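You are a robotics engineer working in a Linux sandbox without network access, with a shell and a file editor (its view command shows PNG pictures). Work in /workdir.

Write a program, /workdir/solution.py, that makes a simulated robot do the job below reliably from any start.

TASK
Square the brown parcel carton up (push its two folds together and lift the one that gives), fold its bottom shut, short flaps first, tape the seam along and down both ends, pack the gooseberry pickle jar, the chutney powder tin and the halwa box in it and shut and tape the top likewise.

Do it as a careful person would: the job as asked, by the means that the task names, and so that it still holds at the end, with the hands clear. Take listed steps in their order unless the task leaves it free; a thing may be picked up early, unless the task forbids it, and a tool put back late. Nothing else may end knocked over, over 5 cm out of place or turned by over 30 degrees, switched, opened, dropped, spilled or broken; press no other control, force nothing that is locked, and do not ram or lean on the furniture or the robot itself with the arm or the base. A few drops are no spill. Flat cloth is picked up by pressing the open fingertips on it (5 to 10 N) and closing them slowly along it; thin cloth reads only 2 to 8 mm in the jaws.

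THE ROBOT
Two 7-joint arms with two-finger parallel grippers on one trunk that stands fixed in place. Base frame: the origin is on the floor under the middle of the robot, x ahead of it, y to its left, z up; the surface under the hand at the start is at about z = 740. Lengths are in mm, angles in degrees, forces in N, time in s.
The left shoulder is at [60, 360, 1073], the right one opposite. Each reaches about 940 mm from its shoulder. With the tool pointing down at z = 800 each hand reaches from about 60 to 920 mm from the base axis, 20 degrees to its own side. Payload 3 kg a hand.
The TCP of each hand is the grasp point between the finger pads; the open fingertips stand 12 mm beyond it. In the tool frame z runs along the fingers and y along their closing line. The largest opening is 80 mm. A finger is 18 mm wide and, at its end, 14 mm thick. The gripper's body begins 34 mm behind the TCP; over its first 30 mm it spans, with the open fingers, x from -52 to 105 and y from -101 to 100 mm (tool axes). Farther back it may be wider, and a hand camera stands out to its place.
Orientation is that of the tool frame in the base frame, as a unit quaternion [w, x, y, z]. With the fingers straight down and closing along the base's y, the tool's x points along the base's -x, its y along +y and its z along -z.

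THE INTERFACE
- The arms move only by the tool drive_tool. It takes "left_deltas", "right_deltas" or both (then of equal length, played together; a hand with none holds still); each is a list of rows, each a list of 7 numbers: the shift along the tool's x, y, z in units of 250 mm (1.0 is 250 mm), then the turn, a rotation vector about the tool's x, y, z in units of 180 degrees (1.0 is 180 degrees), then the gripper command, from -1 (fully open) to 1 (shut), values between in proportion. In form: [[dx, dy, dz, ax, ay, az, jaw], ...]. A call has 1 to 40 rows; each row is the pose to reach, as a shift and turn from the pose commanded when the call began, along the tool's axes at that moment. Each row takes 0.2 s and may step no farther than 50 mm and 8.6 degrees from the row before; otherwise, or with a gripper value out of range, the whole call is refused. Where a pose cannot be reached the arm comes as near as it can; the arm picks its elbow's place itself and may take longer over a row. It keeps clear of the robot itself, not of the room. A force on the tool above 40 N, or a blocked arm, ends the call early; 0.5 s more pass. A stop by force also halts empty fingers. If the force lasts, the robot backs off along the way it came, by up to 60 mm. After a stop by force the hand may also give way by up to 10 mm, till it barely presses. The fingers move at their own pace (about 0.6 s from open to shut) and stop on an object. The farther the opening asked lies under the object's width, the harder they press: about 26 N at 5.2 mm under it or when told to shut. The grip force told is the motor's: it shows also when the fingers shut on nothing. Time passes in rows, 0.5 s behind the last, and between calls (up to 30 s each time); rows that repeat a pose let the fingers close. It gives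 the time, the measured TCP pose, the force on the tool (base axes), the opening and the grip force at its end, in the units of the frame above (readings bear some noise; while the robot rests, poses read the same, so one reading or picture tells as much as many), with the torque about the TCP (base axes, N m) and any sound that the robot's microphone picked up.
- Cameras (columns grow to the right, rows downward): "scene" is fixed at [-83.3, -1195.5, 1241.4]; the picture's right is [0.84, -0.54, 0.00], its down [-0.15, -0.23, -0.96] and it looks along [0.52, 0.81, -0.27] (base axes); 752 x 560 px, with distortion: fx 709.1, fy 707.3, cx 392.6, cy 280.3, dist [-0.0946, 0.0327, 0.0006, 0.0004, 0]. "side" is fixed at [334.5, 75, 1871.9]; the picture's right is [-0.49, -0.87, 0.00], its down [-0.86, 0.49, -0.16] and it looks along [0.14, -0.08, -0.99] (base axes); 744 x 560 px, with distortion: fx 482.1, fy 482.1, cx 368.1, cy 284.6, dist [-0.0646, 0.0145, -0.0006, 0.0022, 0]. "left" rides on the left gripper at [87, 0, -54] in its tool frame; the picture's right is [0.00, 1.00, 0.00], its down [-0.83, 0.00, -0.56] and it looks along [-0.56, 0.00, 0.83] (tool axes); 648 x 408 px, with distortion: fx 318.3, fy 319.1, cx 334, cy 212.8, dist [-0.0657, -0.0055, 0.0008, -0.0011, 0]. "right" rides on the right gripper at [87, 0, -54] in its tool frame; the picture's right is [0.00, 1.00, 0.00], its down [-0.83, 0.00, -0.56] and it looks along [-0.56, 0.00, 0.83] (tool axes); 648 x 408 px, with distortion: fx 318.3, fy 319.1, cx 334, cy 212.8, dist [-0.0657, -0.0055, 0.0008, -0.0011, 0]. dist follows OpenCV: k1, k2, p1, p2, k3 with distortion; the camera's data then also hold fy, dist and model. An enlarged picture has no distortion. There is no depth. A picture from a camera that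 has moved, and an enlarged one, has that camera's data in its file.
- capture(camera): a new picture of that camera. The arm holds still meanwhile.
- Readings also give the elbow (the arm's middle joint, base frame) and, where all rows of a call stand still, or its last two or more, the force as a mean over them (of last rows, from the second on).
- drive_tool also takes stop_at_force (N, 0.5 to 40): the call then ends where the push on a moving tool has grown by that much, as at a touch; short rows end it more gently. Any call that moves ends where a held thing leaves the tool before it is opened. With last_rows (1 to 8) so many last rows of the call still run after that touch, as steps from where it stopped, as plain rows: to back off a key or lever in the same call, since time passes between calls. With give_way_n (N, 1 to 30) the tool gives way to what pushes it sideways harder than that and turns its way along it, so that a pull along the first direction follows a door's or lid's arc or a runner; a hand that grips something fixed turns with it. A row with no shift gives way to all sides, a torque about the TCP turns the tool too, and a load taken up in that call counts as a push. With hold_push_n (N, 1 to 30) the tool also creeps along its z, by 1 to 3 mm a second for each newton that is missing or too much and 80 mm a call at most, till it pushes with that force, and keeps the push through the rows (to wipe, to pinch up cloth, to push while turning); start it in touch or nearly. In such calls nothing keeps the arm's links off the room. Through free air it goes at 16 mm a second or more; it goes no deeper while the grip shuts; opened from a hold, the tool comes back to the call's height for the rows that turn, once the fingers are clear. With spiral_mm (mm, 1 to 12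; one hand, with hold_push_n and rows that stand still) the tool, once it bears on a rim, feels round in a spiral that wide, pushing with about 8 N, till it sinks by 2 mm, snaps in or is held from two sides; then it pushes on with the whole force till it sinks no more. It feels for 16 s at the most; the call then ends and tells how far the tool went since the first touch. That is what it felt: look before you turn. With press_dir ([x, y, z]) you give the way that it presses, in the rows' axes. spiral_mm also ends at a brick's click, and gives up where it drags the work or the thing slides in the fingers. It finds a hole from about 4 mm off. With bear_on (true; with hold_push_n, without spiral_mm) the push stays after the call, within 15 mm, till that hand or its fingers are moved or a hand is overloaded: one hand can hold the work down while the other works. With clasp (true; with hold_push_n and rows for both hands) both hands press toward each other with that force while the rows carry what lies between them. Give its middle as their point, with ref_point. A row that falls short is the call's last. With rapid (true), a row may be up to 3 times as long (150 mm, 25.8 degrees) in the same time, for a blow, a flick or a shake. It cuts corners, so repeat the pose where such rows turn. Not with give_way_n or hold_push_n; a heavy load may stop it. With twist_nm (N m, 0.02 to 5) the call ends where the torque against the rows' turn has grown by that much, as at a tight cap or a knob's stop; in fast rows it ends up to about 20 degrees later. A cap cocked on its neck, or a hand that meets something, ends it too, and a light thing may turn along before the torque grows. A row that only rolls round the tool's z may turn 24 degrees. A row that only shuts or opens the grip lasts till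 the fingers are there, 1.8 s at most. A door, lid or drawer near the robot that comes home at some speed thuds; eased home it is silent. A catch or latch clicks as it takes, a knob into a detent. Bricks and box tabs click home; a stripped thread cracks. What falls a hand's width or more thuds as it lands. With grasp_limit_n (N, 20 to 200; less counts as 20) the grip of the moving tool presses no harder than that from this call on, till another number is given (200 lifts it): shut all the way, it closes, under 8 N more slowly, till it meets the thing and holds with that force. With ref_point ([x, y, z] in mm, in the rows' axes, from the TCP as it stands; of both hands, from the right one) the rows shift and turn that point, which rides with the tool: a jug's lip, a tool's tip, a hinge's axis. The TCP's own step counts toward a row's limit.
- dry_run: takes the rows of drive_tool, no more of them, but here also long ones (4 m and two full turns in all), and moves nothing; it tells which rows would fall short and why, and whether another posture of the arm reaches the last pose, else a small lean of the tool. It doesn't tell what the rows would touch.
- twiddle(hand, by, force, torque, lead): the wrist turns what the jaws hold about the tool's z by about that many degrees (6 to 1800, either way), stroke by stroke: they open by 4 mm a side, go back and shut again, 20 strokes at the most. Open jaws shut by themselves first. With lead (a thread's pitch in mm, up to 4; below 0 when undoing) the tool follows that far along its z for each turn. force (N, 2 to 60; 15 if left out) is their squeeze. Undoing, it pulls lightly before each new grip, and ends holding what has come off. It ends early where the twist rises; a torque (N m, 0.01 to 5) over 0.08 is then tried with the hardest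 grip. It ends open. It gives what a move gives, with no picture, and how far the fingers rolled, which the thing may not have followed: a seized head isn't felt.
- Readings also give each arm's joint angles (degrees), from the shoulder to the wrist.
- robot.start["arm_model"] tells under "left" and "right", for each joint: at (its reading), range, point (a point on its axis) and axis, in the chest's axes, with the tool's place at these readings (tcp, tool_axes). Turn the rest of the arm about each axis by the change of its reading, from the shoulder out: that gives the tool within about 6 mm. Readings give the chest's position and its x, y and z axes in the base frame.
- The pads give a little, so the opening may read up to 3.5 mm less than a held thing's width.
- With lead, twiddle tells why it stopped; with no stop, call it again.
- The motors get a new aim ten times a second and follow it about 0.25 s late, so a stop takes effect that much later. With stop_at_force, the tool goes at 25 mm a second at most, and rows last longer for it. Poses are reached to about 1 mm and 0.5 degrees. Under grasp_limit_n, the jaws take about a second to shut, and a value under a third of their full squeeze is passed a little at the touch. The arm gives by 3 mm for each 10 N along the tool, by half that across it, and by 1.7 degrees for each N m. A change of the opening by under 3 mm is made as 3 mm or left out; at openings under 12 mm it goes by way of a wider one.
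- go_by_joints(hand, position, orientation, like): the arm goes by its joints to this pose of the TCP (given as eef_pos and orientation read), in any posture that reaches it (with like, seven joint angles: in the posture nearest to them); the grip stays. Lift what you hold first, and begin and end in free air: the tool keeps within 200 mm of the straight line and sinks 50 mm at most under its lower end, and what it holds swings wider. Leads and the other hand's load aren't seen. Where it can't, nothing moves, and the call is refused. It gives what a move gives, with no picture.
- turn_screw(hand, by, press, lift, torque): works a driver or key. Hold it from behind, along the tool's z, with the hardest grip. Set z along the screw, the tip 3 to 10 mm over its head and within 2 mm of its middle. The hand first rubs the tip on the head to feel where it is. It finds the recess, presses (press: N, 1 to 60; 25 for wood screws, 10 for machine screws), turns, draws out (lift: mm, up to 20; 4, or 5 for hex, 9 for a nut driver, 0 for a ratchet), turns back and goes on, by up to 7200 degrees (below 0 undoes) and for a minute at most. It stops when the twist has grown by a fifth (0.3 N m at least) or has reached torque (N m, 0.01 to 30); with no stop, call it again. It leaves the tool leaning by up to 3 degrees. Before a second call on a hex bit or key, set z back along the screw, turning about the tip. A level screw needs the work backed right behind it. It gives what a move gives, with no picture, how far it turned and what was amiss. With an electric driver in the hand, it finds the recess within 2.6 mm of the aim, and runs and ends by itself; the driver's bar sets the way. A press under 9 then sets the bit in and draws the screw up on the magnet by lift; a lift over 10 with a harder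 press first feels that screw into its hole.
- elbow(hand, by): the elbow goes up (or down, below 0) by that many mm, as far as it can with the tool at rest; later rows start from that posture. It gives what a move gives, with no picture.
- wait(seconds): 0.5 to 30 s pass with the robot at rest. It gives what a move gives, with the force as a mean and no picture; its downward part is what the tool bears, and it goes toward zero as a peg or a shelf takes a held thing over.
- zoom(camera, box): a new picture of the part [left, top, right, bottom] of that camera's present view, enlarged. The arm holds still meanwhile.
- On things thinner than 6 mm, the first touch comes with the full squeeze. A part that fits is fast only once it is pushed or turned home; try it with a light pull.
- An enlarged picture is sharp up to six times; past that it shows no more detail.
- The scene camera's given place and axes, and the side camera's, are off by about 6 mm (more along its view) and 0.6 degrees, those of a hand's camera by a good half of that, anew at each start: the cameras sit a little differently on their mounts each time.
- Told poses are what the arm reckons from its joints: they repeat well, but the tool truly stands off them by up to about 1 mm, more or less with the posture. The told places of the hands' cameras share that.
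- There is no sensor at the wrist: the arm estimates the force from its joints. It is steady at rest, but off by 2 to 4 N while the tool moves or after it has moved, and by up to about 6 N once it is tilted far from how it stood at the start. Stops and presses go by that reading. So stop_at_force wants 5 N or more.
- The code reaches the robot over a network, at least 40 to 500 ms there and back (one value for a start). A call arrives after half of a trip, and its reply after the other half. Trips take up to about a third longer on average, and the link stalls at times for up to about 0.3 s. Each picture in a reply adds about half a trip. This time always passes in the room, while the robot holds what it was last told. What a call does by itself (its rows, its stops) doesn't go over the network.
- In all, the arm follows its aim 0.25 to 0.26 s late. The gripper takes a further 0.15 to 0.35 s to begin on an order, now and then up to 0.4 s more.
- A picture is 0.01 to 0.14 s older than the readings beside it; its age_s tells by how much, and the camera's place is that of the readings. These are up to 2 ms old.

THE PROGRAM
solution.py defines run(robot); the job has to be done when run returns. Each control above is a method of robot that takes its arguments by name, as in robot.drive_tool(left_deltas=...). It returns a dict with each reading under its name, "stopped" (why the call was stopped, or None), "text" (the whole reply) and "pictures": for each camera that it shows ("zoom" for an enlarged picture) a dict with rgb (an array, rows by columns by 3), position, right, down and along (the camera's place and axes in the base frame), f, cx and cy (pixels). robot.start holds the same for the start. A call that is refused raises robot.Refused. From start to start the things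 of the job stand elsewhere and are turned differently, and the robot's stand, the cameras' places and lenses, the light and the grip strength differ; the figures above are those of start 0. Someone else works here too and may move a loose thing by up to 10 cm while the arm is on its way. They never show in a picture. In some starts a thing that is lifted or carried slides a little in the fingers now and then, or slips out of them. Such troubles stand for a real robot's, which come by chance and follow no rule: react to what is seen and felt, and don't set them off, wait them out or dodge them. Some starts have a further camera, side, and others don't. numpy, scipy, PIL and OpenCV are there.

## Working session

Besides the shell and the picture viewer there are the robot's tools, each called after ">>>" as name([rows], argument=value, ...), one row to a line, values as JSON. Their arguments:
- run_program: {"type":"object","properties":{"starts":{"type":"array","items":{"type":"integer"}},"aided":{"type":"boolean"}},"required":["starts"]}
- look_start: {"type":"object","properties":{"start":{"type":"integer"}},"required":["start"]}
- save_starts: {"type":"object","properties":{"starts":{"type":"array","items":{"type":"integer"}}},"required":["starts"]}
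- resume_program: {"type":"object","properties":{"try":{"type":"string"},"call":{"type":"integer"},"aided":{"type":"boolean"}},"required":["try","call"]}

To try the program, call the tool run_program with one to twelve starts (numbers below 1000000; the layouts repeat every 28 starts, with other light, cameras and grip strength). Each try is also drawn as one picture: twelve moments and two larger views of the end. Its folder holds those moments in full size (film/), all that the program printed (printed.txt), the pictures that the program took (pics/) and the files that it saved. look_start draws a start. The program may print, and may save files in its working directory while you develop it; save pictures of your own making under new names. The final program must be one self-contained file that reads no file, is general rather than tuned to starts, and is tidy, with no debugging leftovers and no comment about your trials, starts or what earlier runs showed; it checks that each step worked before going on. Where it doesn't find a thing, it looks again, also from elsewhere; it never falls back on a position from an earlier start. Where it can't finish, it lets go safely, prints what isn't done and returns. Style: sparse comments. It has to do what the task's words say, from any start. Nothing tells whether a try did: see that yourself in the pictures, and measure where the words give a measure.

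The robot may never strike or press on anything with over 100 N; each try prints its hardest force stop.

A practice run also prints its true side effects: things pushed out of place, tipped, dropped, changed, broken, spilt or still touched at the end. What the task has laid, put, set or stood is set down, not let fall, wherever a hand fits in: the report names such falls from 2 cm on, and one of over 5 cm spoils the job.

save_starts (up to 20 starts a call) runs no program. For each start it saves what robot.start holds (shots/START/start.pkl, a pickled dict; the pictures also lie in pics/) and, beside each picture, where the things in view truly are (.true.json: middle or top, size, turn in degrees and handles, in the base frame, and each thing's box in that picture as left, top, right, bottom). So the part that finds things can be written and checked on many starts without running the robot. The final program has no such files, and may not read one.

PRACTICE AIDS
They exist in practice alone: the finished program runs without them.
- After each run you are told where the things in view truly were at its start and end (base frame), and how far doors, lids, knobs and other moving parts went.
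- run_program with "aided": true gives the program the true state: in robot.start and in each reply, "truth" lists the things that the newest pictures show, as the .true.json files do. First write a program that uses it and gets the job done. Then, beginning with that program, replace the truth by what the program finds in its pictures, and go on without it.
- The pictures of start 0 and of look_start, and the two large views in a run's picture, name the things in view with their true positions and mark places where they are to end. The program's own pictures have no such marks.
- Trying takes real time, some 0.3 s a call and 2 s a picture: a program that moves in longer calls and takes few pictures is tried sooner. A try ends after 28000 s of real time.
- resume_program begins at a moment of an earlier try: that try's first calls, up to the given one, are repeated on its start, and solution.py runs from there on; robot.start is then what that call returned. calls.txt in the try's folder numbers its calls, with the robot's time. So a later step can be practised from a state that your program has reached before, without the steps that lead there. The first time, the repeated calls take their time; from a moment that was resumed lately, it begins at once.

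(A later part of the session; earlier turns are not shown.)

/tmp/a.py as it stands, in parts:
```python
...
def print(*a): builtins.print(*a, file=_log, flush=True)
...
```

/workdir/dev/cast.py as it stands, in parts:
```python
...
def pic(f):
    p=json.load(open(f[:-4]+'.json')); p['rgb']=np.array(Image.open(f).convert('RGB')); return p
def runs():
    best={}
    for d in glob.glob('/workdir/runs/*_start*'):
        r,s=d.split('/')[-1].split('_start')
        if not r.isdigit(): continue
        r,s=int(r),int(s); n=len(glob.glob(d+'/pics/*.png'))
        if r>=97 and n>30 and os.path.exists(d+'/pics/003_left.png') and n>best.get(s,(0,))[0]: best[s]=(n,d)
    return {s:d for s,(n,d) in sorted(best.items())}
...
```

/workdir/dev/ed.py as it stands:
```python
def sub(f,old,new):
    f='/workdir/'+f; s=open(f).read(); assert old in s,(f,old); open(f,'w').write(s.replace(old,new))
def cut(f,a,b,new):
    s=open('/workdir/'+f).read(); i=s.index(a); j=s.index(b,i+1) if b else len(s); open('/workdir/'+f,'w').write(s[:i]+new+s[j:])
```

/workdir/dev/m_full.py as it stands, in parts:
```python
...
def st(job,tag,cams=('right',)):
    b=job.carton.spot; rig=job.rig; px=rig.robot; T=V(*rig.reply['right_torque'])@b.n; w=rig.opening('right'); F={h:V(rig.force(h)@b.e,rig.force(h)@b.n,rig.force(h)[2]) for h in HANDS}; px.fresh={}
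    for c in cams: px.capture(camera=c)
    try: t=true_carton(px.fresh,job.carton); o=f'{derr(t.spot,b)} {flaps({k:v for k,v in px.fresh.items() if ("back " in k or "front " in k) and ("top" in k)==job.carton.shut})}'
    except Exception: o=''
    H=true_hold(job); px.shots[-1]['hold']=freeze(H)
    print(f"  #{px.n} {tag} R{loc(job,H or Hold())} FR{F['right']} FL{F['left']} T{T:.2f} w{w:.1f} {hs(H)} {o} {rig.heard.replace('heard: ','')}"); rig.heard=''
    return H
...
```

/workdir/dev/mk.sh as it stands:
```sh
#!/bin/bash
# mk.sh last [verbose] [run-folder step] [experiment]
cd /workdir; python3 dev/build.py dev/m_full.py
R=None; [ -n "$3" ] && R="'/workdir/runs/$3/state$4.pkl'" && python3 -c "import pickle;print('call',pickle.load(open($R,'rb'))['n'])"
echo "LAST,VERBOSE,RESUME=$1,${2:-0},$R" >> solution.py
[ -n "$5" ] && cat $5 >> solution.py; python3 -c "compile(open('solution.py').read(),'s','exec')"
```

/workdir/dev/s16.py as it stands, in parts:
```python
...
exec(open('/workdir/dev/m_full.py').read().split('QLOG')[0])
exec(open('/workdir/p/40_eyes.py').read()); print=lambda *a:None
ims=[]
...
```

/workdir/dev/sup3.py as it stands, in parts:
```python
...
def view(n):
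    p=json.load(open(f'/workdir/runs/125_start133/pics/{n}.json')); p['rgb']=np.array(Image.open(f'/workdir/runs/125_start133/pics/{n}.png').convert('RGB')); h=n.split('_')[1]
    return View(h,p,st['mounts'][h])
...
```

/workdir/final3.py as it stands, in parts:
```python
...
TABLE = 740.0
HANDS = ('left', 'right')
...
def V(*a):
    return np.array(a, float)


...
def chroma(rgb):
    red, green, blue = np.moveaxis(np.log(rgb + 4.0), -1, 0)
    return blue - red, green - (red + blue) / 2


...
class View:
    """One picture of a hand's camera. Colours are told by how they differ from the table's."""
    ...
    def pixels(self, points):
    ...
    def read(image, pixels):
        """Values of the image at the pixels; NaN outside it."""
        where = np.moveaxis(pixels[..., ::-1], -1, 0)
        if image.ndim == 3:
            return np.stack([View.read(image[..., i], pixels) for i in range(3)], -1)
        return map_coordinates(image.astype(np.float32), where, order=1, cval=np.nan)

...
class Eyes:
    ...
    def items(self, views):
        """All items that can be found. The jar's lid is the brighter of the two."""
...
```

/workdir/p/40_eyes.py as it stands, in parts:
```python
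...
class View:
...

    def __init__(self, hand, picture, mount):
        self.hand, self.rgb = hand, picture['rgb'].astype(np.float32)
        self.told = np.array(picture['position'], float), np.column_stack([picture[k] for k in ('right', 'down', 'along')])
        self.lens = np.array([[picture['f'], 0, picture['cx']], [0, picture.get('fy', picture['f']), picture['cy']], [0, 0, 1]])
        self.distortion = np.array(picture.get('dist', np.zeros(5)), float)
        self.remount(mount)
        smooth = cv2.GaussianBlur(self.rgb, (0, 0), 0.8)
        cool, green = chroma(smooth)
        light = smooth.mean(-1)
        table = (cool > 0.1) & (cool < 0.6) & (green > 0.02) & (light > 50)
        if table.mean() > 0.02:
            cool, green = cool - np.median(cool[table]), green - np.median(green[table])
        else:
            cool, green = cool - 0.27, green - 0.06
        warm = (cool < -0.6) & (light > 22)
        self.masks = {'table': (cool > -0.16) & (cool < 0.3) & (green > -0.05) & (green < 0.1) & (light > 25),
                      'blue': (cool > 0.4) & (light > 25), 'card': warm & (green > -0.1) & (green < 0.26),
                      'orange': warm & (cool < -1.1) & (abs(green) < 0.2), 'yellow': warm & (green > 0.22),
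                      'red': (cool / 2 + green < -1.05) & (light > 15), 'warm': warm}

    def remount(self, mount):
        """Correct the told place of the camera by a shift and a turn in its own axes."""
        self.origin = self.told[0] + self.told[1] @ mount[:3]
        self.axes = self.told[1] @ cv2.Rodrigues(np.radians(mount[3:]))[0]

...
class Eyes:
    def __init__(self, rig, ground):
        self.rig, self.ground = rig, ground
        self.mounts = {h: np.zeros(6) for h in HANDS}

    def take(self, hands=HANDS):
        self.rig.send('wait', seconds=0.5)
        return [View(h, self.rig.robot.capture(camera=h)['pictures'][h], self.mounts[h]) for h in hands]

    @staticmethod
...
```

```bash
cd /workdir && cat p/35_ways.py p/45_layout.py
```

```text
# ---------------------------------------------------------------- ways

def dragging_way(route):
    """The right fingertips press on the flat carton and slide it along the route: (approach, touch, slide, retreat)."""
    def on(spot, z, step=45, turn=8):
        return key(right=jaws(tip_at(spot.at(70, 0, z), frame(-UP, -spot.n)), 80), step=step, turn=turn)

    return ([on(route[0], 120), on(route[0], 22)], [on(route[0], 8, 1.5)],
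            [on(spot, 12, 14, 3) for spot in route[:1] * 6 + route], [on(route[-1], 120)])


def opening_way(tube):
    """Both hands push the folds together and the right one lifts its fold."""
    def lifted(angle, shift):
        squeeze, lean = np.interp(angle, [8, 20], [6, 4]), np.clip(angle - 30, 8, 50)
        level = angle - math.degrees(18 * (sind(lean) - sind(8)) / 200)
        return key(heel_pose(tube, shift + squeeze - 100, np.interp(angle, [12, 26, 38], [0, 1.5, 4]), lean),
                   fold_pose(tube, shift - squeeze + 100 + 140 * cosd(level),
                             140 * sind(level) + np.interp(level, [2, 30, 90], [3, 4.5, 3])))

    def beside(out, left, right, step):
        return key(jaws(heel_pose(tube, -100 - out, left, 8), 50), jaws(fold_pose(tube, 240 + out, right), 50), step)

    way = [beside(12, 120, 120, 45), beside(12, 18, 18, 45), beside(12, 4, 8, 7),
           beside(12, 0, 6.5, 1.5), beside(1, 0, 6.5, 6), beside(-6, 0, 8, 2.5)]
    way += [lifted(a, np.interp(a, [30, 70], [0, 60])) for a in np.linspace(4, 88, 35)]
    way += [lifted(a, 60) for a in np.linspace(85, 42, 13)]
    left, right = shifted(way[-1]['left'], -20 * tube.e), shifted(way[-1]['right'], 25 * tube.e)
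    return way + [key(left, right, 9), key(shifted(left, UP * 250), shifted(right, UP * 170))]


def bending_way(tube, angle):
    """The right hand takes the raised corner on past square, so that the folds lose their set."""
    def behind(spot, a, out=0.0, z=3.5):
        return jaws(heel_pose(spot, min(-87, 13 * cosd(a) / sind(a) - 102) - out, z, 50), 50)

    way = [key(behind(tube, angle, 14, 140), jaws(straddle_pose(tube, angle, 80, 20, 12), 56)),
           key(behind(tube, angle, 14, 8), straddle_pose(tube, angle, 15, 20, 12)),
           key(behind(tube, angle, 3), straddle_pose(tube, angle, 4, 20, 12), 7)]
    for a in np.linspace(angle, 84, 20):
        moved = tube.moved(np.interp(a, [angle + 8, 84], [0, 75]))
        dz, ds = np.interp(a, [angle, 78, 84], [4, 3, 2]), np.interp(a, [50, 70], [-3, 0])
        way.append(key(behind(moved, a), straddle_pose(moved, a, dz, 20, ds)))
    heel = way[-1]['left']
    way += [key(right=straddle_pose(moved, a, dz, 20), step=1.3) for a, dz in ((86, -1), *[(88, -6.5)] * 8)]
    way += [key(shifted(heel, tube.e * s + UP * z)) for s, z in ((-30, 10), (-60, 220), (-260, 260))]
    way += [key(right=straddle_pose(moved, a, np.interp(a, [90, 120], [-6.5, -2.5]), np.interp(a, [90, 110], [20, 0])))
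            for a in np.linspace(91, 131, 15)]
    way += [key(right=straddle_pose(moved, a, np.interp(a, [60, 105, 120], [3, -3, -2]), 0)) for a in np.linspace(128, 60, 21)]
    return way + [key(right=straddle_pose(moved, 60, 150, 0))]


def sliding_way(tube, angle, by, give):
    """The right fingers push the lying carton to the left by its upper corner, which first yields by give."""
    def at(s, dz, step):
        return key(right=jaws(fold_pose(tube, 102 + 140 * cosd(angle) + s, 140 * sind(angle) + dz), 80), step=step)

    return [at(25, 120, 45), at(25, -15, 30), at(-by - give, -15, 12), at(20 - by, 0, 12), at(20 - by, 120, 45)]


def standing_way(tube, angle, goal, foot):
    """The left hand takes the lying carton by its upper near flap and stands it at goal."""
    height, start = 140 * sind(angle) + 7, tube.at(70 * cosd(angle))

    def grip(tilt, bend, t, lift, slide):
        turn = rot(UP, t * wrap(goal.yaw - tube.yaw)) @ rot(-tube.e, tilt)
        middle = start + (goal.c - start) * t + tube.n * slide + UP * (foot * sind(tilt) + height / 2 * cosd(tilt) + lift)
        along = rot(-tube.e, bend) @ tube.n
        return middle + turn @ (UP * (height / 2 - 1.7) - tube.n * 51 - along * 48), turn @ frame(along, -tube.e)

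    carry = [grip(8 + 82 * t, 27 * (1 - t), t, np.interp(t, [0, .3, 1], [0, 12, 15]), 9 * (1 - t)) for t in np.linspace(0, 1, 19)]
    around = grip(0, 0, 0, 0, 0)[0], carry[0][1]
    before, down = shifted(around, UP * 5 - tube.n * 55), shifted(carry[-1], -15 * UP)
    way = [key(jaws(shifted(before, UP * 130), 80)), key(before), key(around, step=20), key(jaws(around, 40)),
           key(jaws(carry[0], 30), step=8), key(jaws(carry[0], 0))]
    way += [key(pose, step=25) for pose in carry[1:]] + [key(down, step=4), key(jaws(down, 40))]
    return way + [key(shifted(down, UP * z - goal.e * s), step=30) for s, z in ((15, 30), (70, 90))]


def creasing_way(box, shut, angles=(0, 0)):
    """Both hands fold the short flaps in: (approach, press, retreat).

    Until its bottom is shut the carton is skewed, and a finger of each hand stands beside a long flap to keep it from spinning.
    """
    hinge, reach, low, aside, opening = (99, 22, 30, 0, 0) if shut else (168, 28, 18, 44, 64)

    def at(inset, dz, slope, step=45, aslant=0):
        insets = [inset + aslant * sind(min(0, angle)) for angle in angles]
        return pair(lambda side: jaws(crease_pose(box, side, hinge, insets[side > 0], dz, slope, aside), opening), step)

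    return ([at(-32, 120, 55, 45, 70), at(-32, 35, 37, 45, 70), at(-12, 35, 30, 10),
             at(0, 35, low + 4, 6), at(12, 32, low + 2, 6), at(reach - 4, 26, low, 6)],
            [at(reach, 16, low, 5), at(reach, -8, low, 5)],
            [at(reach - 4, 30, low, 12), at(-5, 45, 30, 15), at(-32, 120, 55)])


def folding_way(box, hinge, angles):
    """The left hand keeps the short flaps down while the right folds the far flap, then folds the near one."""
    def push(side, lean):
        def at(angle, reach, lean, x, back=0, out=0, dz=0):
            return jaws(shifted(flap_pose(box, side, hinge + 4, angle, reach, lean, x, back), side * box.n * out + UP * dz), 30)

        if angles[side > 0] < -12:
            before = [at(-75, 70, 15, -9, 14, 14, 130), at(-75, 70, 15, -9, 14, 14), at(-50, 70, 15, -9, 14), at(-25, 70, 15, -9, 14),
                      at(-8, 70, 25, -9, 2), at(10, 70, lean, -3)]
        else:
            before = [at(0, 70, lean, 3, 0, 30, 70), at(0, 70, lean, 3, 0, 22), at(0, 70, lean, 3), at(15, 70, lean, 0)]
        stroke = [at(30, 70, lean, -2), at(45, 70, lean, -3), at(60, 46, lean, 9), at(75, 35, lean, 9), at(90, 28, lean, 9, dz=-4)]
        return before[:2], before[2:] + stroke, [at(60, 35, lean, 9), at(40, 45, lean, -9, 0, 20, 90)]

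    def keeper(z, n=-28):
        return jaws(keeper_pose(box, hinge + z, n, 6), 80)

    far, near = push(1, 40), push(-1, 38)
    way = [key(keeper(110), far[0][0]), key(keeper(48)), key(keeper(-8), step=12), key(right=far[0][1])]
    way += [key(right=pose, step=9, turn=4) for pose in far[1]]
    way += [key(keeper(40), step=20), key(keeper(95, -45))] + [key(pose) for pose in near[0]]
    way += [key(pose, step=9, turn=4) for pose in near[1] + near[1][-1:] * 15]
    return way + [key(near[2][0], far[2][0], 12), key(near[2][1], far[2][1], 30)]


def gun_pose(gun, lift=0.0, hold=Hold()):
    """Right hand holding the gun where it lies on its side."""
    return gun.at(144 - hold.along, -17.5, 29 - hold.above + lift), rot(UP, gun.yaw) @ hold.tool


def over_gun(gun):
    return key(right=jaws(gun_pose(gun.moved(-60), 220, Hold(0)), 60))


def gripping_way(gun):
    """The fingers slide along the handle up to the roll, which keeps the gun from swivelling: (approach, descend, grip, lift)."""
    def at(s, lift, opening, step=45):
        return key(right=jaws(gun_pose(gun.moved(s), lift), opening), step=step)

    return ([at(-16, 55, 60)], [at(-16, 0, 60, 5)], [*[at(-16, 0, 30)] * 4, at(4, 0, 30, 4), at(4, 0, 0)],
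            [at(4, 30, 0, 8), at(0, 330, 0, 25)])


def tipping_way(foot, pitch, goal, camera, roll):
    """A gun that stands on the rim of its roll is taken by the roll's top, brought beside goal and tipped onto its plate.

    camera and roll are 1 or -1. The parts are those of gripping_way.
    """
    def at(spot, tilt=0, out=0, lift=0, opening=0, step=18):
        along, turn = rot(spot.n, pitch - 8) @ UP, rot(spot.e, tilt)
        grip = spot.at(0, -29, lift) + turn @ (spot.n * 29 + UP * 50 + along * (34 + out))
        return key(right=(grip, turn @ frame(-along, camera * spot.e), opening), step=step)

    end, turn = goal.moved(36, 90), (goal.yaw - foot.yaw) % 360 - 360 * (roll < 0)
    carry = [at(Spot(*(foot.c + t * (end.c - foot.c))[:2], foot.yaw + t * turn), lift=12) for t in np.linspace(0, 1, 7)]
    return ([at(foot, 0, out, 0, 80, 45) for out in (180, 60)], [at(foot, opening=80, step=5)], [at(foot)],
            carry + [at(end, tilt, lift=3, step=8) for tilt in range(0, 46, 9)])


def flipping_way(gun, goal, camera, roll):
    """A fallen gun is raised by its handle's end till it hangs, turned, and trailed down onto its plate at goal.

    It swivels in the fingers meanwhile. camera and roll are 1 or -1. The parts are those of gripping_way.
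    """
    def at(spot, angle, lean, side, lift=0, opening=0, step=18):
        R = frame(spot.e * sind(lean) - UP * cosd(lean), side * spot.e)
        return key(right=(spot.at(152 - 280 * cosd(angle), 0, 280 * sind(angle) + lift), R, opening), step=step)

    start, end = gun.moved(0, 17.5), goal.moved(0, -17.5)
    turn = (goal.yaw + 180 - gun.yaw) % 360 - 360 * (roll < 0)
    hanging = [Spot(*end.at(-60)[:2] - 152 * heading(yaw)[:2], yaw) for yaw in gun.yaw + np.linspace(0, turn, 7)]
    lean = 45 if camera < 0 else 33
    flip = [at(start.moved(6 - angle), angle, 20, camera) for angle in range(10, 71, 10)]
    flip += [at(spot, 90, 0, camera, 40, step=30) for spot in hanging]
    flip += [at(end.moved(0.6 * angle - 14), angle, lean, -camera, 35 if angle > 80 else 2) for angle in np.linspace(86, 6, 11)]
    return ([at(start, 6, 20, camera, lift, 60, 45) for lift in (200, 55)], [at(start, 6, 20, camera, 0, 60, 5)],
            [at(start, 6, 20, camera)], flip)


WALL_DEPTHS = (10, 26, 42)  # where the tape is pressed onto an end wall, below the edge


def taping_way(box, top, hold):
    """The left hand holds the flaps while the gun goes up one end, along the seam and down the other, in stages."""
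    def roller(s, z, pitch, step=45, turn=8, n=0):
        return key(right=roller_pose(box, hold, s, top + z, pitch, n), step=step, turn=turn)

    def holder(s, z, n=0, step=45, opening=54):
        return key(jaws(seam_pose(box, s, top + z, 12 * (s < 0), n), opening), step=step)

    passing, facing = np.interp(box.c[0], [450, 590], [-70, -170]), heading(box.yaw + 15)
    showing = roller(130, 90, 30, n=passing)['right']
    watching = showing[0] - facing * 200 + UP * 110, frame(facing * sind(35) - UP * cosd(35), -facing), 76
    return {
        'show': [key(watching, showing)],
        'hold': [holder(-400, 300 - top, -200), roller(-150, 90, 20, n=passing), roller(-150, -43, 20, 30), holder(-200, 180, -260),
                 holder(20, 100, -180, 45, 76), holder(40, 58, -90, 45, 76),
                 holder(40, 52, 0, 25, 76), holder(70, 34, 0, 10, 76)],
        # The fingers close as they descend, so that they keep their places on the turning flaps.
        'land': [holder(70, 44 * cosd(a) - 1, 0, 3, 144 - 88 * sind(a)) for a in range(50, 91, 8)] + [holder(70, -5, 0, 2)],
        **{('near', z): [roller(-150, -z, 20, 15), roller(-101, -z, 4, turn=17), roller(-101, -z, 4), roller(-125, -z, 12)]
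           for z in WALL_DEPTHS[::-1]},
        'over': [roller(-120, 18, 14, 12), roller(-96, 18, 10, 12), roller(-96, 12, 10, 6)],
        'begin': [roller(-96, 10, 10), roller(-93, 10, 10, 1), roller(-70, 10, 8, 5)],
        'let go': [holder(70, 20, 0, 12), holder(70, 28, -110, 30), holder(-20, 50, -205)],
        'along': [roller(20, 10, 12, 5), roller(96, 10, 18, 5)],
        'round': [roller(104, 16, 25, 6), roller(120, 12, 50, 20), roller(122, -9, 82, 20), holder(-70, 25, -130), holder(-70, 15, 0, 30)],
        'land again': [holder(-70, -5, 0, 2.5)],
        'close in': [roller(116, -9, 82, 6)],
        **{('far', z): [roller(114, -z, 82, 4)] * 3 for z in WALL_DEPTHS},
        'cut': [roller(128, -43, 80, 8), roller(165, -40, 40, 12), roller(250, -35, 15, 12)],
        'clear': [holder(-70, 40, 0, 20), key(holder(-70, 200, -120)['left'], roller(250, 210 - top, 15)['right'])],
    }


def nudging_way(box, goal, z, slope, squeeze, back=0):
    """Both hands slide the standing carton to goal by its end walls."""
    def at(spot, squeeze, z, step):
        return pair(lambda side: jaws(nudge_pose(spot, side, squeeze, z, slope, back), 70 - back / 2), step, 3)

    return ([at(box, -35, z + 120, 45), at(box, -20, z, 45)] + [at(spot, squeeze, z, 9) for spot in route_between(box, goal)]
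            + [at(goal, -15, z, 9), at(goal, -35, z + 120, 30)])


def turning_way(box, goal):
    """Both hands turn the upturned carton to goal, clasp its ends and roll it onto its far side."""
    def clasp(tilt, lift, squeeze, step=8):
        return pair(lambda side: jaws(clasp_pose(goal, side, tilt, lift, squeeze), 26), step, 5 if step < 20 else 8)

    way = nudging_way(box, goal, 150, 66, 0)[:-1]
    way += [clasp(0, 0, -20, 45), clasp(0, 0, -3), clasp(0, 0, 4, 3)] + [clasp(tilt, 12, 4) for tilt in np.linspace(0, 90, 13)]
    return way + [clasp(90, 0, 4, 5), clasp(90, 0, -25, 15), clasp(90, 200, -50, 45)]


def spreading_way(box):
    """Both hands bend the long top flaps outwards, out of the way of the packing."""
    def at(angle, out=0, dz=0, step=9):
        return pair(lambda side: jaws(spread_pose(box, side, angle, out, dz), 50), step)

    return ([at(0, 30, 90, 45), at(0, -18, 35, 45), at(0, -18, 15, 15), at(0, -8, 0, 15)]
            + [at(a) for a in (*range(0, 120, 10), 118, 100, 80, 60, 45)] + [at(45, 0, 130, 45)])


def item_pose(spot, z, lean):
    """Left hand over an item, its camera towards spot.e and leaning that way; at full stretch it also leans back."""
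    away = spot.c - V(60, 360, TABLE)
    back = np.interp(np.linalg.norm(away) - 4 * lean, [770, 850], [0, 20])
    return spot.at(0, 0, z), rot(np.cross(away, UP), back) @ frame(-UP * cosd(lean) - spot.e * sind(lean), spot.e)


def carrying_way(grip, width, down, back=UP, aslant=0):
    """The left hand comes from the direction back, takes an item at one pose and brings it to another: (take, carry, set down)."""
    def high(pose, step, turn):
        return key((V(*pose[0][:2], TABLE + 265), pose[1]), step=step, turn=turn)

    clear, over = shifted(grip, 130 * back), (down[0], rot(UP, aslant) @ down[1])
    return ([key(jaws(shifted(clear, 40 * UP), min(80, width + 20))), key(clear), key(shifted(grip, 30 * back)),
             key(grip, step=10), key(jaws(grip, 0))],
            [key(shifted(grip, 20 * UP), step=10), key(clear, step=30), high(clear, 30, 8),
             high(over, 35, 6), key(shifted(over, 75 * UP), step=25)],
            [key(down)])


def packing_way(spot, top, width, goal, lean):
    """The item is taken by its top. An upright hand goes into the carton aslant, to pass the edges of the short flaps."""
    depth, release, aslant = (4, 81, 0) if lean else (7, 67, -16)
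    return carrying_way(item_pose(spot, top - depth, lean), width, item_pose(goal, release, lean), UP, aslant)


def righting_way(spot, stand, lean):
    """A fallen item is taken across, near the end that is to be on top, and stood up."""
    grip = item_pose(spot.moved(14), 33, lean)
    return carrying_way(grip, 60, (stand.at(0, 0, 53), rot(UP, stand.yaw - spot.yaw) @ rot(spot.n, -90) @ grip[1]), -grip[1][:, 2])


def freeing_way(spot, stand, lean, side):
    """A fallen item that lies against something is taken by its ends and laid down in the open."""
    grip = item_pose(Spot(*spot.c[:2], spot.yaw + 90 * side), 35, lean)
    return carrying_way(grip, 70, (stand.at(0, 0, 37), rot(UP, stand.yaw - spot.yaw) @ grip[1]), -grip[1][:, 2])


def survey_key(x):
    """Both cameras look over the table."""
    return pair(lambda side: (V(x, -100 - side * 310, TABLE + 420), DOWN))


def near_key(spot):
    """Both cameras look at the spot slantwise."""
    return pair(lambda side: (spot.c + V(-150, -side * 150, 330), frame(-UP, heading(180 + side * 45))))


def ends_key(spot):
    """Each camera looks at an end wall of the standing carton."""
    return pair(lambda side: (spot.at(side * 215, 0, 300), frame(-UP * cosd(10) - side * spot.e * sind(10), side * spot.e)))


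def perch_key(spot):
    """Both cameras look down at the spot, each from its own side."""
    return pair(lambda side: (spot.c + V(-83, -side * 190, 476), frame(-UP, -side * Y)))


# ---------------------------------------------------------------- choice of places

ORIGIN = Spot(0, 0, 0)
RIGHT_SHOULDER = np.array([(60, -360, 1073, 125), (60, -360, 973, 65), (60, -360, 873, 65)], float)


def swept(way, gun=False):
    """Spheres around the hands at all waypoints."""
    solids = {'left': HAND, 'right': np.vstack([HAND, GUN]) if gun else HAND}
    return np.vstack([placed(solids[h], k[h]) for k in way for h in HANDS if k[h]])


def moved_to(solid, spot):
    return placed(solid, (spot.c - TABLE * UP, rot(UP, spot.yaw)))


def short_of(value, wanted):
    return max(0.0, wanted - value) ** 2 / wanted


def wrist_room(tube, angle):
    """How far the left wrist stays from the right shoulder as it reaches for the lying carton."""
    return gap(swept(standing_way(tube, angle, tube, 121)[:2]), RIGHT_SHOULDER)


def choose_work(ground):
    """Where the standing carton is folded, taped and packed."""
    foot = dotted(rectangle(ORIGIN, (-104, 104), (-74, 74)))
    skewed = dotted(np.array([ORIGIN.at(s * 102 + n * 26, n * 68) for s, n in ((-1, -1), (1, -1), (1, 1), (-1, 1))]))
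    column = np.vstack([foot, skewed]) - V(0, 0, 100, 0)
    early = np.vstack([swept(spreading_way(ORIGIN)), swept(turning_way(ORIGIN, Spot(40, 0, 32))),
                       swept(sum(taping_way(ORIGIN, 174, Hold()).values(), []), gun=True)])
    late = np.vstack([swept(sum(creasing_way(ORIGIN, True), [])), swept(folding_way(ORIGIN, 99, (-58, -58))),
                      swept(sum(taping_way(ORIGIN, 106, Hold()).values(), []), gun=True)])

    def cost(spot, aside):
        x, y = spot.c[:2]
        room = min(ground.clearance(moved_to(early, spot), ['gun']), ground.clearance(moved_to(late, spot), ['gun', *ITEMS]))
        awkward = (0.06 * abs(x - 515) + 0.15 * max(0, -130 - y) + 0.2 * max(0, 335 - x - y)
                   + np.interp(x, [540, 590], [1, 5]) * (0.04 * abs(y - np.interp(x, [550, 590], [-70, -112])) + 0.4 * abs(aside)))
        return (short_of(room, 25) + 2 * short_of(ground.clearance(moved_to(column, spot)), 15)
                + 0.3 * short_of(ground.support(moved_to(foot, spot)), 15) + awkward)

    # The farther off the carton stands, the more it has to be turned for the right hand to reach behind it.
    places = [(Spot(x, y, np.interp(x, [460, 500, 550, 590], [238, 232, 228, 226]) + aside), aside)
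              for x in range(460, 591, 10) for y in range(-170, -39, 10) for aside in (-4, 0, 4)
              if (aside == 0 or 485 < x < 565) and math.hypot(x, y - 400) < 793]
    return min(places, key=lambda place: cost(*place))[0]


def choose_squaring(ground, flat, work):
    """The route along which the flat carton is slid to where there is room to square it and stand it up."""
    outline = dotted(rectangle(ORIGIN, (-102, 242), (-121, 121)), 3)
    base = dotted(rectangle(ORIGIN, (-100, 240), (-51, 51)))
    hands = swept(opening_way(ORIGIN) + bending_way(ORIGIN.moved(60), 40))
    lying = dotted(rectangle(ORIGIN, (-100, 130), (-121, 121)), 3)
    at_present = min(ground.clearance(moved_to(outline, flat)), 12)

    def at_rest(spot):
        x, y = spot.c[:2]
        carried = min(ground.clearance(moved_to(lying, s)) for s in [spot.moved(135)] + route_between(spot.moved(60), work, count=3)[:2])
        shift = np.linalg.norm(spot.c - flat.c) + 2 * abs(wrap(spot.yaw - flat.yaw))
        awkward = (max(0, 470 - x) + max(0, x - 620) + max(0, y - 10) + max(0, np.interp(x, [500, 600], [-170, -110]) - y)
                   + 3 * max(0, abs(wrap(spot.yaw - 266)) - 5))
        return (short_of(min(ground.clearance(moved_to(hands, spot)), carried), 25) + 0.25 * awkward
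                + 3 * short_of(ground.support(moved_to(base, spot)), 12) + 0.02 * shift + 3 * (shift > 0))

    def on_the_way(route):
        return 3 * max(0, at_present - min(ground.clearance(moved_to(outline, s)) for s in route))

    spots = [flat] + [Spot(x, y, yaw) for x in range(440, 681, 15) for y in range(-200, 41, 10) for yaw in (256, 262, 270, 276)]
    rated = sorted(((at_rest(spot), spot) for spot in spots), key=lambda r: r[0])[:150]
    routes = [(cost, route_between(flat, spot, lag, 13)) for cost, spot in rated for lag in (1, 2.5, 0.4)]
    return min(routes, key=lambda r: r[0] + on_the_way(r[1]))[1]


def choose_slide(ground, tube, angle, shut):
    """How far the lying carton is slid to the left before the left hand takes it."""
    def wanted(by):
        front = dotted(rectangle(tube.moved(-by), (-110, -90), (-121, 52 if shut else 121)), 3)
        return wrist_room(tube.moved(-by), angle) < (45 if by else 35) and ground.clearance(front) > 15

    return next((by for by in range(0, 300, 5) if not wanted(by)), 300)


def choose_turning(ground, work):
    """Where the carton is turned over. Near the robot, the right wrist has to be turned away from its shoulder."""
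    def cost(spot):
        foot = dotted(rectangle(spot, (-104, 104), (-74, 90)))
        room = min(ground.clearance(swept(turning_way(work, spot)), ['gun']), ground.clearance(foot, ['gun']) + 10)
        awkward = (0.2 * abs(spot.yaw - 263) + 1.2 * max(0, 264 + (460 - spot.c[0]) / 4 - spot.yaw)
                   + 0.5 * max(0, (spot.c - work.c) @ work.n - 20))
        return (short_of(room, 25) + short_of(wrist_room(spot.moved(0, 35), 90), 50) + short_of(ground.support(foot), 25)
                + 0.04 * np.linalg.norm(spot.c - work.c) + awkward)

    return min((Spot(*work.at(s, n)[:2], yaw) for s in range(-40, 81, 15) for n in range(-20, 81, 20) for yaw in (257, 263, 269)), key=cost)


def choose_parking(ground, home, busy):
    """A place for the gun, as near its own as can be, that is clear of the solid busy."""
    def cost(spot):
        trial = Ground()
        trial.mark('gun', 58, gun_outlines(spot))
        outline = dotted(rectangle(spot, (-100, 154), (-63, 63)))
        return (short_of(trial.clearance(busy), 25) + 3 * short_of(min(ground.support(outline), ground.clearance(outline, ['gun'])), 15)
                + 0.03 * np.linalg.norm(spot.c - home.c))

    return min((Spot(*home.c[:2] + V(dx, dy), home.yaw) for dx in range(-60, 61, 30) for dy in range(0, -241, -20)), key=cost)
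```

```bash
cd /workdir && cat p/38_models.py dev/m_full.py dev/build.py; cat dev/sup.py | head -40; grep -ln "View(" dev/*.py
```

```text
# ---------------------------------------------------------------- the things

@dataclasses.dataclass
class Carton:
    """spot is the middle of the lowest wall while the carton lies, and of its footprint once it stands.

    angle is that of its corners. short and long tell how far each of the near (or upper) flaps is folded in;
    the flaps of the other end are either straight or shut.
    """
    spot: Spot
    angle: float = 2.0
    standing: bool = False
    shut: bool = False
    short: tuple = (0, 0)
    long: tuple = (0, 0)

    @property
    def foot(self):
        return 53 if self.shut else 121

    @property
    def hinge(self):
        return 99 if self.shut else 168

    def middle(self):
        return self.spot if self.standing else self.spot.moved(70 * cosd(self.angle))

    def panels(self):
        """Middles, axes and half sizes of the walls and flaps."""
        rise = V(cosd(self.angle), 0, sind(self.angle))
        core, aside = 70 * rise + 3.3 * UP, np.cross(Y, rise)
        found = []
        for middle, across, inward, width, depth, fold in (
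                (core - 70 * rise, X, UP, 100, 51, self.long[0]), (core + 70 * rise, X, -UP, 100, 51, self.long[1]),
                (core - 100 * X, rise, aside, 70, 47, self.short[0]), (core + 100 * X, rise, -aside, 70, 47, self.short[1])):
            middle = middle - 1.7 * inward
            found.append((middle, (across, Y, inward), (width, 50, 1.7)))
            for end, bent in ((-Y, fold), (Y, 90 * self.shut)):
                along = end * cosd(bent) + inward * sind(bent)
                found.append((middle + end * depth + along * 35, (across, along, np.cross(across, along)), (width - 2, 35, 1.7)))
        middles, axes, halves = (np.array(part, float) for part in zip(*found))
        turn = rot(UP, self.spot.yaw)
        if self.standing:
            middles, turn = middles - core - Y * self.foot, turn @ rot(-X, 90)
        return self.spot.c + middles @ turn.T, axes @ turn.T, halves


@dataclasses.dataclass
class Item:
    """A thing as it is seen. The top of a fallen item points along spot.e."""
    spot: Spot
    top: float
    fallen: bool = False


def disc(radius, s=0.0, n=0.0, z=0.0, count=24):
    """Points on a circle, each with its outward normal."""
    normals = np.array([heading(a) for a in np.arange(count) * 360 / count])
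    return np.hstack([V(s, n, z) + radius * normals, normals])


def oblong(half_s, half_n, s=0.0, n=0.0, z=0.0):
    """Points on a rectangle's sides, each with its outward normal."""
    return np.array([(*(V(s, n, z) + sign * normal * out + along * t), *(sign * normal))
                     for normal, out, along, half in ((X, half_s, Y, half_n), (Y, half_n, X, half_s)) for sign in (-1, 1)
                     for t in np.linspace(5 - half, half - 5, int(half / 3))])


def hoops(places):
    """Points across the upper side of a fallen jar or tin, at these places along it."""
    return np.array([(s, 27 * sind(a), 31 + 27 * cosd(a)) for s in places for a in range(-40, 41, 10)])


@dataclasses.dataclass
class Kind:
    """bands tells where red bands run round a jar or tin, from its middle towards its lid."""
    colour: str
    rim: np.ndarray
    height: float
    width: float
    yaws: tuple = (0,)
    bands: tuple = ()

    def outline(self, spot):
        return cv2.convexHull((self.rim[:, :3] @ rot(UP, spot.yaw).T + spot.c)[:, :2].astype(np.float32))[:, 0]


ITEMS = HALWA, JAR, TIN = 'halwa box', 'gooseberry pickle jar', 'chutney powder tin'
KINDS = {HALWA: Kind('orange', oblong(40, 20), 60, 40, tuple(range(0, 180, 10))),
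         JAR: Kind('yellow', disc(26), 68, 54, bands=(14,)), TIN: Kind('yellow', disc(27.5), 70, 55, bands=(19, -29))}
BOARD, FLOOR = 8, 7  # heights of the board that the items come on, and of the carton's floor
# The rim of the gun's blue parts, points on its roll and points that are not blue. A fallen gun shows its plate.
GUN_LOOKS = {False: (np.vstack([disc(37.5, 36.5, 11.3, 54), oblong(63, 11.5, -90, -17.2, 43)]),
                     disc(45, 36.5, 11.3, 54), np.empty((0, 3))),
             True: (np.vstack([disc(37.5, 36.5, -11.3, 52, 48)[30:43], oblong(57, 11.5, -96, 17.2, 41)]),
                    disc(45, 36.5, -11.3, 52)[14:23], disc(15, 36, 0, 56))}

def freeze(o):
    if isinstance(o,dict): return {k:freeze(v) for k,v in o.items() if k!='pictures'}
    if isinstance(o,(list,tuple)): return type(o)(freeze(v) for v in o)
    if type(o).__name__ in ('Spot','Carton','Item','Arm','Ground','Hold'): return {'__c':type(o).__name__,'d':freeze(o.__dict__)}
    return o
def thaw(o):
    if isinstance(o,dict) and '__c' in o: x=object.__new__(globals()[o['__c']]); x.__dict__.update(thaw(o['d'])); return dataclasses.replace(x,short=(x.short,)*2,long=(x.long,)*2) if o['__c']=='Carton' and not isinstance(x.short,tuple) else x
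    if isinstance(o,dict): return {k:thaw(v) for k,v in o.items()}
    if isinstance(o,(list,tuple)): return type(o)(thaw(v) for v in o)
    return o
QLOG=[]
class Proxy:
    def __init__(s,robot,n): s.r,s.n,s.start,s.Refused,s.T,s.t,s.shots=robot,n,robot.start,robot.Refused,{},0,[]; s.fresh={}
    def __getattr__(s,name):
        def f(**k):
            s.n+=1
            try: r=getattr(s.r,name)(**k)
            except s.Refused as e: print(f'   #{s.n} REFUSED {name}: {e}',k.get('hand',''),V(*k.get('like',[])).round(),V(*k.get('position',[])).round()); raise
            s.t=r.get('t',s.t)
            if name in('drive_tool','go_by_joints'): QLOG.append((name,k,{a:b for a,b in r.items() if 'joint a' in a or 'eef' in a or 'orient' in a or a=='stopped'}))
            if name=='dry_run':
                if 'short' in r['text']: print(f'   #{s.n} dry',r['text'][:330].replace('\n',' '))
                return r
            if name=='capture':
                t=tdict(r.get('truth') or [])
                for nm,x in t.items():
                    if nm in s.T and 'centre' in x and not nm.startswith('carton ') and nm!='carton':
                        d=V(*x['centre'])-V(*s.T[nm]['centre'])
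                        if np.linalg.norm(d)>8: print(f"   #{s.n} MOVED {nm[:10]} by{d} to{V(*x['centre'])} {x.get('foot_top_z')}")
                s.T.update(t); s.fresh.update(t)
                s.shots.append(dict(n=s.n,hand=k['camera'],pic=r['pictures'][k['camera']],truth=t))
            elif name!='wait':
                s.fresh={}
                heard=' '.join(l for l in r['text'].split('\n') if l.startswith('heard'))
                if r['stopped'] or heard and VERBOSE is not None or VERBOSE or name=='go_by_joints':
                    rows=len(k.get('left_deltas') or k.get('right_deltas') or [])
                    print(f"   #{s.n} t{s.t:.0f} {name[:5]} {k.get('hand','')} {rows} L{V(*r['left_ft_force'])} {r['left_grip_width']:.0f} R{V(*r['right_ft_force'])} {r['right_grip_width']:.0f} {heard} {(r['stopped'] or '')[:90]}"+(f" q{V(*r[k['hand']+'_joint angles']).round()}" if 'hand' in k else ''))
            return r
        return f
def derr(a,b): d=a.c-b.c; return f'({d@b.e:.1f},{d@b.n:.1f},{wrap(a.yaw-b.yaw):.1f})'
def spy(job,px):
    eyes=job.eyes; fit,gun,item=eyes.fit_carton,eyes.gun,eyes.item
    def fit2(views,guess,*a,**k):
        c,q=fit(views,guess,*a,**k); o=f'  #{px.n} fit {cs(c)} q{q:.2f} from{derr(guess.spot,c.spot)}'
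        try: t=true_carton(px.fresh,guess); o+=f' err{derr(c.spot,t.spot)} true th{t.angle:.0f} {"up" if t.standing else "ly"} {flaps(px.fresh)}'
        except Exception as e: pass
        px.shots[-1].setdefault('fits',[]).append(freeze((guess,c,q,len(views),dict(eyes.mounts)))); print(o); return c,q
    def gun2(*a,**k):
        g=gun(*a,**k); x=px.fresh.get('blue tape gun')
        print(f'  #{px.n} gun',g and (sp(g.spot),g.fallen),x and g and derr(g.spot,Spot(*x['centre'][:2],x['yaw'])),x and x['centre']); return g
    def item2(views,name,*a,**k):
        i=item(views,name,*a,**k); x=px.fresh.get(name)
        print(f'  #{px.n} {name[:5]}',i and (sp(i.spot),i.top),x and i and (derr(i.spot,Spot(*x['centre'][:2],x['yaw'])),x['foot_top_z'][1]-740)); return i
    eyes.fit_carton,eyes.gun,eyes.item=fit2,gun2,item2
def run(robot):
    first=0; px=Proxy(robot,0); t0=time.time()
    if RESUME:
        st=pickle.load(open(RESUME,'rb')); first=st['step']; px.n=st['n']; px.start=dict(st['start'],**{k:v for k,v in robot.start.items() if k not in('arm_model',)})
    job=Job(px)
    if RESUME:
        d=thaw(st['job']); job.ground.__dict__.update(d.pop('ground').__dict__); job.__dict__.update(d); job.rig.__dict__.update(thaw(st['rig'])); job.eyes.mounts=st['mounts']
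    spy(job,px)
    try:
        for i,(name,step,test) in enumerate(job.steps()):
            if i<first: continue
            pickle.dump(dict(step=i,n=px.n,start=freeze(px.start),mounts=job.eyes.mounts,job=freeze({k:v for k,v in job.__dict__.items() if k not in('rig','eyes','views')}),
                             rig=freeze({k:getattr(job.rig,k) for k in('aim','load')})),open(f'state{i}.pkl','wb'))
            if i>LAST: break
            print(f'== {i} {name} #{px.n} t{px.t:.0f} real{time.time()-t0:.0f}'); job.perform(step,test)
            if i==0: print('  work',sp(job.work))
    except Exception as e: print(traceback.format_exc()[-700:])
    print(f'== end #{px.n} t{px.t:.0f} real{time.time()-t0:.0f}')
    pickle.dump(px.shots,open('shots2.pkl','wb')); pickle.dump(QLOG,open('qlog.pkl','wb'))
def peek(job,tag='',cams=('side',)):
    px=job.rig.robot; px.fresh={}
    for c in cams: px.capture(camera=c)
    try: t=true_carton(px.fresh,job.carton); o=f'{derr(t.spot,job.carton.spot)} th{t.angle:.0f} {flaps(px.fresh)}'
    except Exception: o='?'
    print(f'  #{px.n} {tag} {o} L{job.rig.force("left")} {job.rig.opening("left"):.0f} R{job.rig.force("right")} {job.rig.opening("right"):.0f}')

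def true_hold(job):
    x=job.rig.robot.fresh.get('blue tape gun')
    if not x or not x.get('handles'): return None
    p,R=job.rig.pose('right'); c,h=R.T@(V(*x['centre'])-p),R.T@(V(*x['handles'][0])-p)
    d=c-h; tilt=math.degrees(math.atan2(d[2],-d[0])); H=Hold(tilt); g=H.tool@c
    H.along,H.above=g[0]+143.5,g[2]; H.y=(g[1],(H.tool@h)[1]); return H
def hs(H): return H and f'hold({H.tilt:.1f},{H.along:.1f},{H.above:.1f})'+(f' y{V(*H.y)}' if hasattr(H,'y') else '')
def loc(job,H):
    p,R=job.rig.pose('right'); b=job.carton.spot; d=p+R@H.tool.T@H.roller-b.c; return f'({d@b.e:.0f},{d@b.n:.0f},{d[2]-job.carton.hinge-6:.0f})'
def st(job,tag,cams=('right',)):
    b=job.carton.spot; rig=job.rig; px=rig.robot; T=V(*rig.reply['right_torque'])@b.n; w=rig.opening('right'); F={h:V(rig.force(h)@b.e,rig.force(h)@b.n,rig.force(h)[2]) for h in HANDS}; px.fresh={}
    for c in cams: px.capture(camera=c)
    try: t=true_carton(px.fresh,job.carton); o=f'{derr(t.spot,b)} {flaps({k:v for k,v in px.fresh.items() if ("back " in k or "front " in k) and ("top" in k)==job.carton.shut})}'
    except Exception: o=''
    H=true_hold(job); px.shots[-1]['hold']=freeze(H)
    print(f"  #{px.n} {tag} R{loc(job,H or Hold())} FR{F['right']} FL{F['left']} T{T:.2f} w{w:.1f} {hs(H)} {o} {rig.heard.replace('heard: ','')}"); rig.heard=''
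    return H
def keep(job,name,step):
    rig=job.rig
    pickle.dump(dict(step=step,n=rig.robot.n,start=freeze(rig.robot.start),mounts=job.eyes.mounts,job=freeze({k:v for k,v in job.__dict__.items() if k not in('rig','eyes','views')}),rig=freeze({k:getattr(rig,k) for k in('aim','load')})),open(f'state{name}.pkl','wb'))

def note(self,tag):
    if NOTES: h=self.rig.heard; st(self,f'{tag} {hs(self.hold)[4:]}'); self.rig.heard=h
NOTES=1
Job.note=note
Rig.force=lambda self,hand: V(*self.reply[hand+'_ft_force'])
import sys,glob,re
# build.py final | build.py main.py [skip-prefixes...]
files=sorted(glob.glob('/workdir/p/*.py'))
if sys.argv[1]=='final':
    src='\n\n\n'.join(open(f).read().strip('\n') for f in files)+'\n'; src=''.join(l for l in src.splitlines(True) if '#dev' not in l)
else:
    src=''.join(open(f).read() for f in files if not any('/'+k in f for k in sys.argv[2:]))+open('/workdir/dev/truth.py').read()+open(sys.argv[1]).read()
compile(src,'solution.py','exec'); open('/workdir/solution.py','w').write(src); print(len(src.splitlines()),'lines')
import pickle,os,sys
exec(open('/workdir/dev/lib.py').read())
src=open('/workdir/dev/m_full.py').read()
exec(src[src.index('def thaw'):src.index('QLOG=[]')])
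def states(step=1):
    best={}
    for f in glob.glob(f'/workdir/runs/*/state{step}.pkl'):
        r,s=f.split('/')[-2].split('_start'); r,s=int(r),int(s)
        if s%28 not in best or r>best[s%28][0]: best[s%28]=(r,s,f)
    return dict(sorted(best.items()))
def load(f):
    st=pickle.load(open(f,'rb')); return thaw(st['job']),st
def sp(s): return f'({s.c[0]:.0f},{s.c[1]:.0f},{s.yaw:.0f})'
if __name__=='__main__':
  for L,(r,s,f) in states().items():
    j,st=load(f); g=j['ground']
    work=choose_work(g); t=choose_turning(g,work)
    foot=lambda spot: dotted(rectangle(spot,(-104,104),(-74,74)))
    edge=min(x for x in range(200,700,2) if g.support(V(x,-150,740)[None])>0)
    print(L,r,s,'edge',edge,'work',sp(work),round(g.support(foot(work))),round(g.support(work.c[None])),'turn',sp(t),round(g.support(foot(t))),'room',round(g.clearance(swept(turning_way(work,t)),['gun'])),round(g.clearance(foot(t),['gun'])),'wrist',round(wrist_room(t.moved(0,35),90)),flush=True)
dev/cast.py
dev/h1.py
dev/lk.py
dev/s16.py
dev/s20.py
dev/s24.py
dev/s25.py
dev/s27.py
dev/s29.py
dev/s30.py
dev/s31.py
dev/s32.py
dev/s33.py
dev/s34.py
dev/s35.py
dev/s37.py
dev/s38.py
dev/s40.py
dev/s41.py
dev/sup3.py
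dev/tin.py
dev/tp.py
dev/v1.py
dev/v2.py
dev/v3.py
dev/v4.py
```

```bash
cd /workdir && export OMP_NUM_THREADS=1 && cp -r p p_bak8 && cat > dev/cast2.py <<'E'
exec(open('/workdir/dev/cast.py').read().split("if __name__=='__main__':\n  pts")[0])
pts=np.array([(x,y,TABLE) for x in range(500,801,10) for y in range(-600,301,10)],float)
rows=[]
for s,d in runs().items():
  for h in HANDS:
    fs=sorted(glob.glob(d+f'/pics/*_{h}.png'))[1:]
    v=View(h,pic(fs[0]),np.zeros(6)); sm=cv2.GaussianBlur(v.rgb,(0,0),0.8)
    c=v.read(sm,v.pixels(pts)); c=c[np.isfinite(c).all(1)]
    cool,green=chroma(c); hist=np.histogram(cool,np.arange(-0.2,1.4,0.04))[0]; m=-0.18+0.04*np.convolve(hist,np.ones(5),'same').argmax(); k=abs(cool-m)<0.15
    A=V(np.median(cool[k]),np.median(green[k]))
    P=[np.percentile(cool,p)-A[0] for p in (65,75,80,85,90,95)]
    k=abs(cool-np.percentile(cool,80))<0.15; B=V(np.median(cool[k]),np.median(green[k]))
    O=[]
    for f in fs[::5]:
        sm=cv2.GaussianBlur(pic(f)['rgb'].astype(np.float32),(0,0),0.8); cool,green=chroma(sm); t=(cool>0.1)&(cool<0.6)&(green>0.02)&(sm.mean(-1)>50)
        O.append((np.median(cool[t]),np.median(green[t])) if t.mean()>0.02 else (0.27,0.06))
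    O=np.array(O)-B
    rows.append((s,*A,*P,*(B-A),*np.median(O,0),*abs(O).max(0)))
R=np.array(rows); np.set_printoptions(precision=3,suppress=True,linewidth=200)
print('s cool green | pct 65 75 80 85 90 95 | B-A | old-new median | max')
for q in (0,2,10,50,90,98,100): print(q,np.percentile(R,q,axis=0))
E
python3 dev/cast2.py
```

```text
s cool green | pct 65 75 80 85 90 95 | B-A | old-new median | max
0 [56.     0.09   0.014 -0.023 -0.005  0.001  0.008  0.015  0.024 -0.    -0.    -0.339 -0.04   0.001  0.001]
2 [57.     0.118  0.029 -0.02  -0.003  0.003  0.009  0.016  0.026  0.     0.    -0.018 -0.004  0.004  0.001]
10 [62.3    0.157  0.036 -0.016 -0.001  0.005  0.011  0.019  0.029  0.     0.    -0.014 -0.003  0.007  0.002]
50 [117.      0.244   0.053  -0.007   0.003   0.01    0.016   0.025   0.038   0.      0.     -0.008  -0.001   0.015   0.003]
90 [151.7     0.327   0.072  -0.002   0.008   0.014   0.022   0.031   0.048   0.      0.     -0.001   0.001   0.025   0.006]
98 [165.      0.38    0.088  -0.002   0.009   0.016   0.025   0.035   0.079   0.001   0.      0.015   0.004   0.036   0.01 ]
100 [166.      0.786   0.142  -0.001   0.011   0.019   0.028   0.037   0.138   0.001   0.      0.026   0.01    0.373   0.044]
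```

```bash
cd /workdir && export OMP_NUM_THREADS=1 && python3 - <<'E'
exec(open('dev/ed.py').read())
f='p/40_eyes.py'
sub(f,"def __init__(self, hand, picture, mount):","def __init__(self, hand, picture, mount, tint=None):")
sub(f,"""        cool, green = chroma(smooth)
        light = smooth.mean(-1)
        table = (cool > 0.1) & (cool < 0.6) & (green > 0.02) & (light > 50)
        if table.mean() > 0.02:
            cool, green = cool - np.median(cool[table]), green - np.median(green[table])
        else:
            cool, green = cool - 0.27, green - 0.06
""","""        self.tint = self.table_tint(smooth) if tint is None else tint
        cool, green = (own - table for own, table in zip(chroma(smooth), self.tint))
        light = smooth.mean(-1)
""")
sub(f,"""    def remount(self, mount):""","""    def table_tint(self, image):
        \"\"\"The chroma of the table, which is the bluest of the large areas in front of the robot.\"\"\"
        points = np.array([(x, y, TABLE) for x in range(500, 801, 10) for y in range(-600, 301, 10)])
        tints = np.column_stack(chroma(self.read(image, self.pixels(points))))
        return np.median(tints[abs(tints[:, 0] - np.nanpercentile(tints[:, 0], 80)) < 0.15], 0)

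    def remount(self, mount):""")
sub(f,"""        self.mounts = {h: np.zeros(6) for h in HANDS}
""","""        self.mounts, self.tints = {h: np.zeros(6) for h in HANDS}, dict.fromkeys(HANDS)
""")
sub(f,"""        return [View(h, self.rig.robot.capture(camera=h)['pictures'][h], self.mounts[h]) for h in hands]
""","""        views = [View(h, self.rig.robot.capture(camera=h)['pictures'][h], self.mounts[h], self.tints[h]) for h in hands]
        self.tints.update({view.hand: view.tint for view in views})
        return views
""")
f='dev/m_full.py'
sub(f,"job.eyes.mounts=st['mounts']","job.eyes.mounts=st['mounts']; job.eyes.tints=st.get('tints') or dict.fromkeys(HANDS,(0.25,0.053))")
s=open(f).read().replace("mounts=job.eyes.mounts,","mounts=job.eyes.mounts,tints=job.eyes.tints,"); open(f,'w').write(s)
E
dev/mk.sh 17 0 && echo "NOTES=0; import warnings; warnings.simplefilter('ignore')" >> solution.py
```

```text
2144 lines
```

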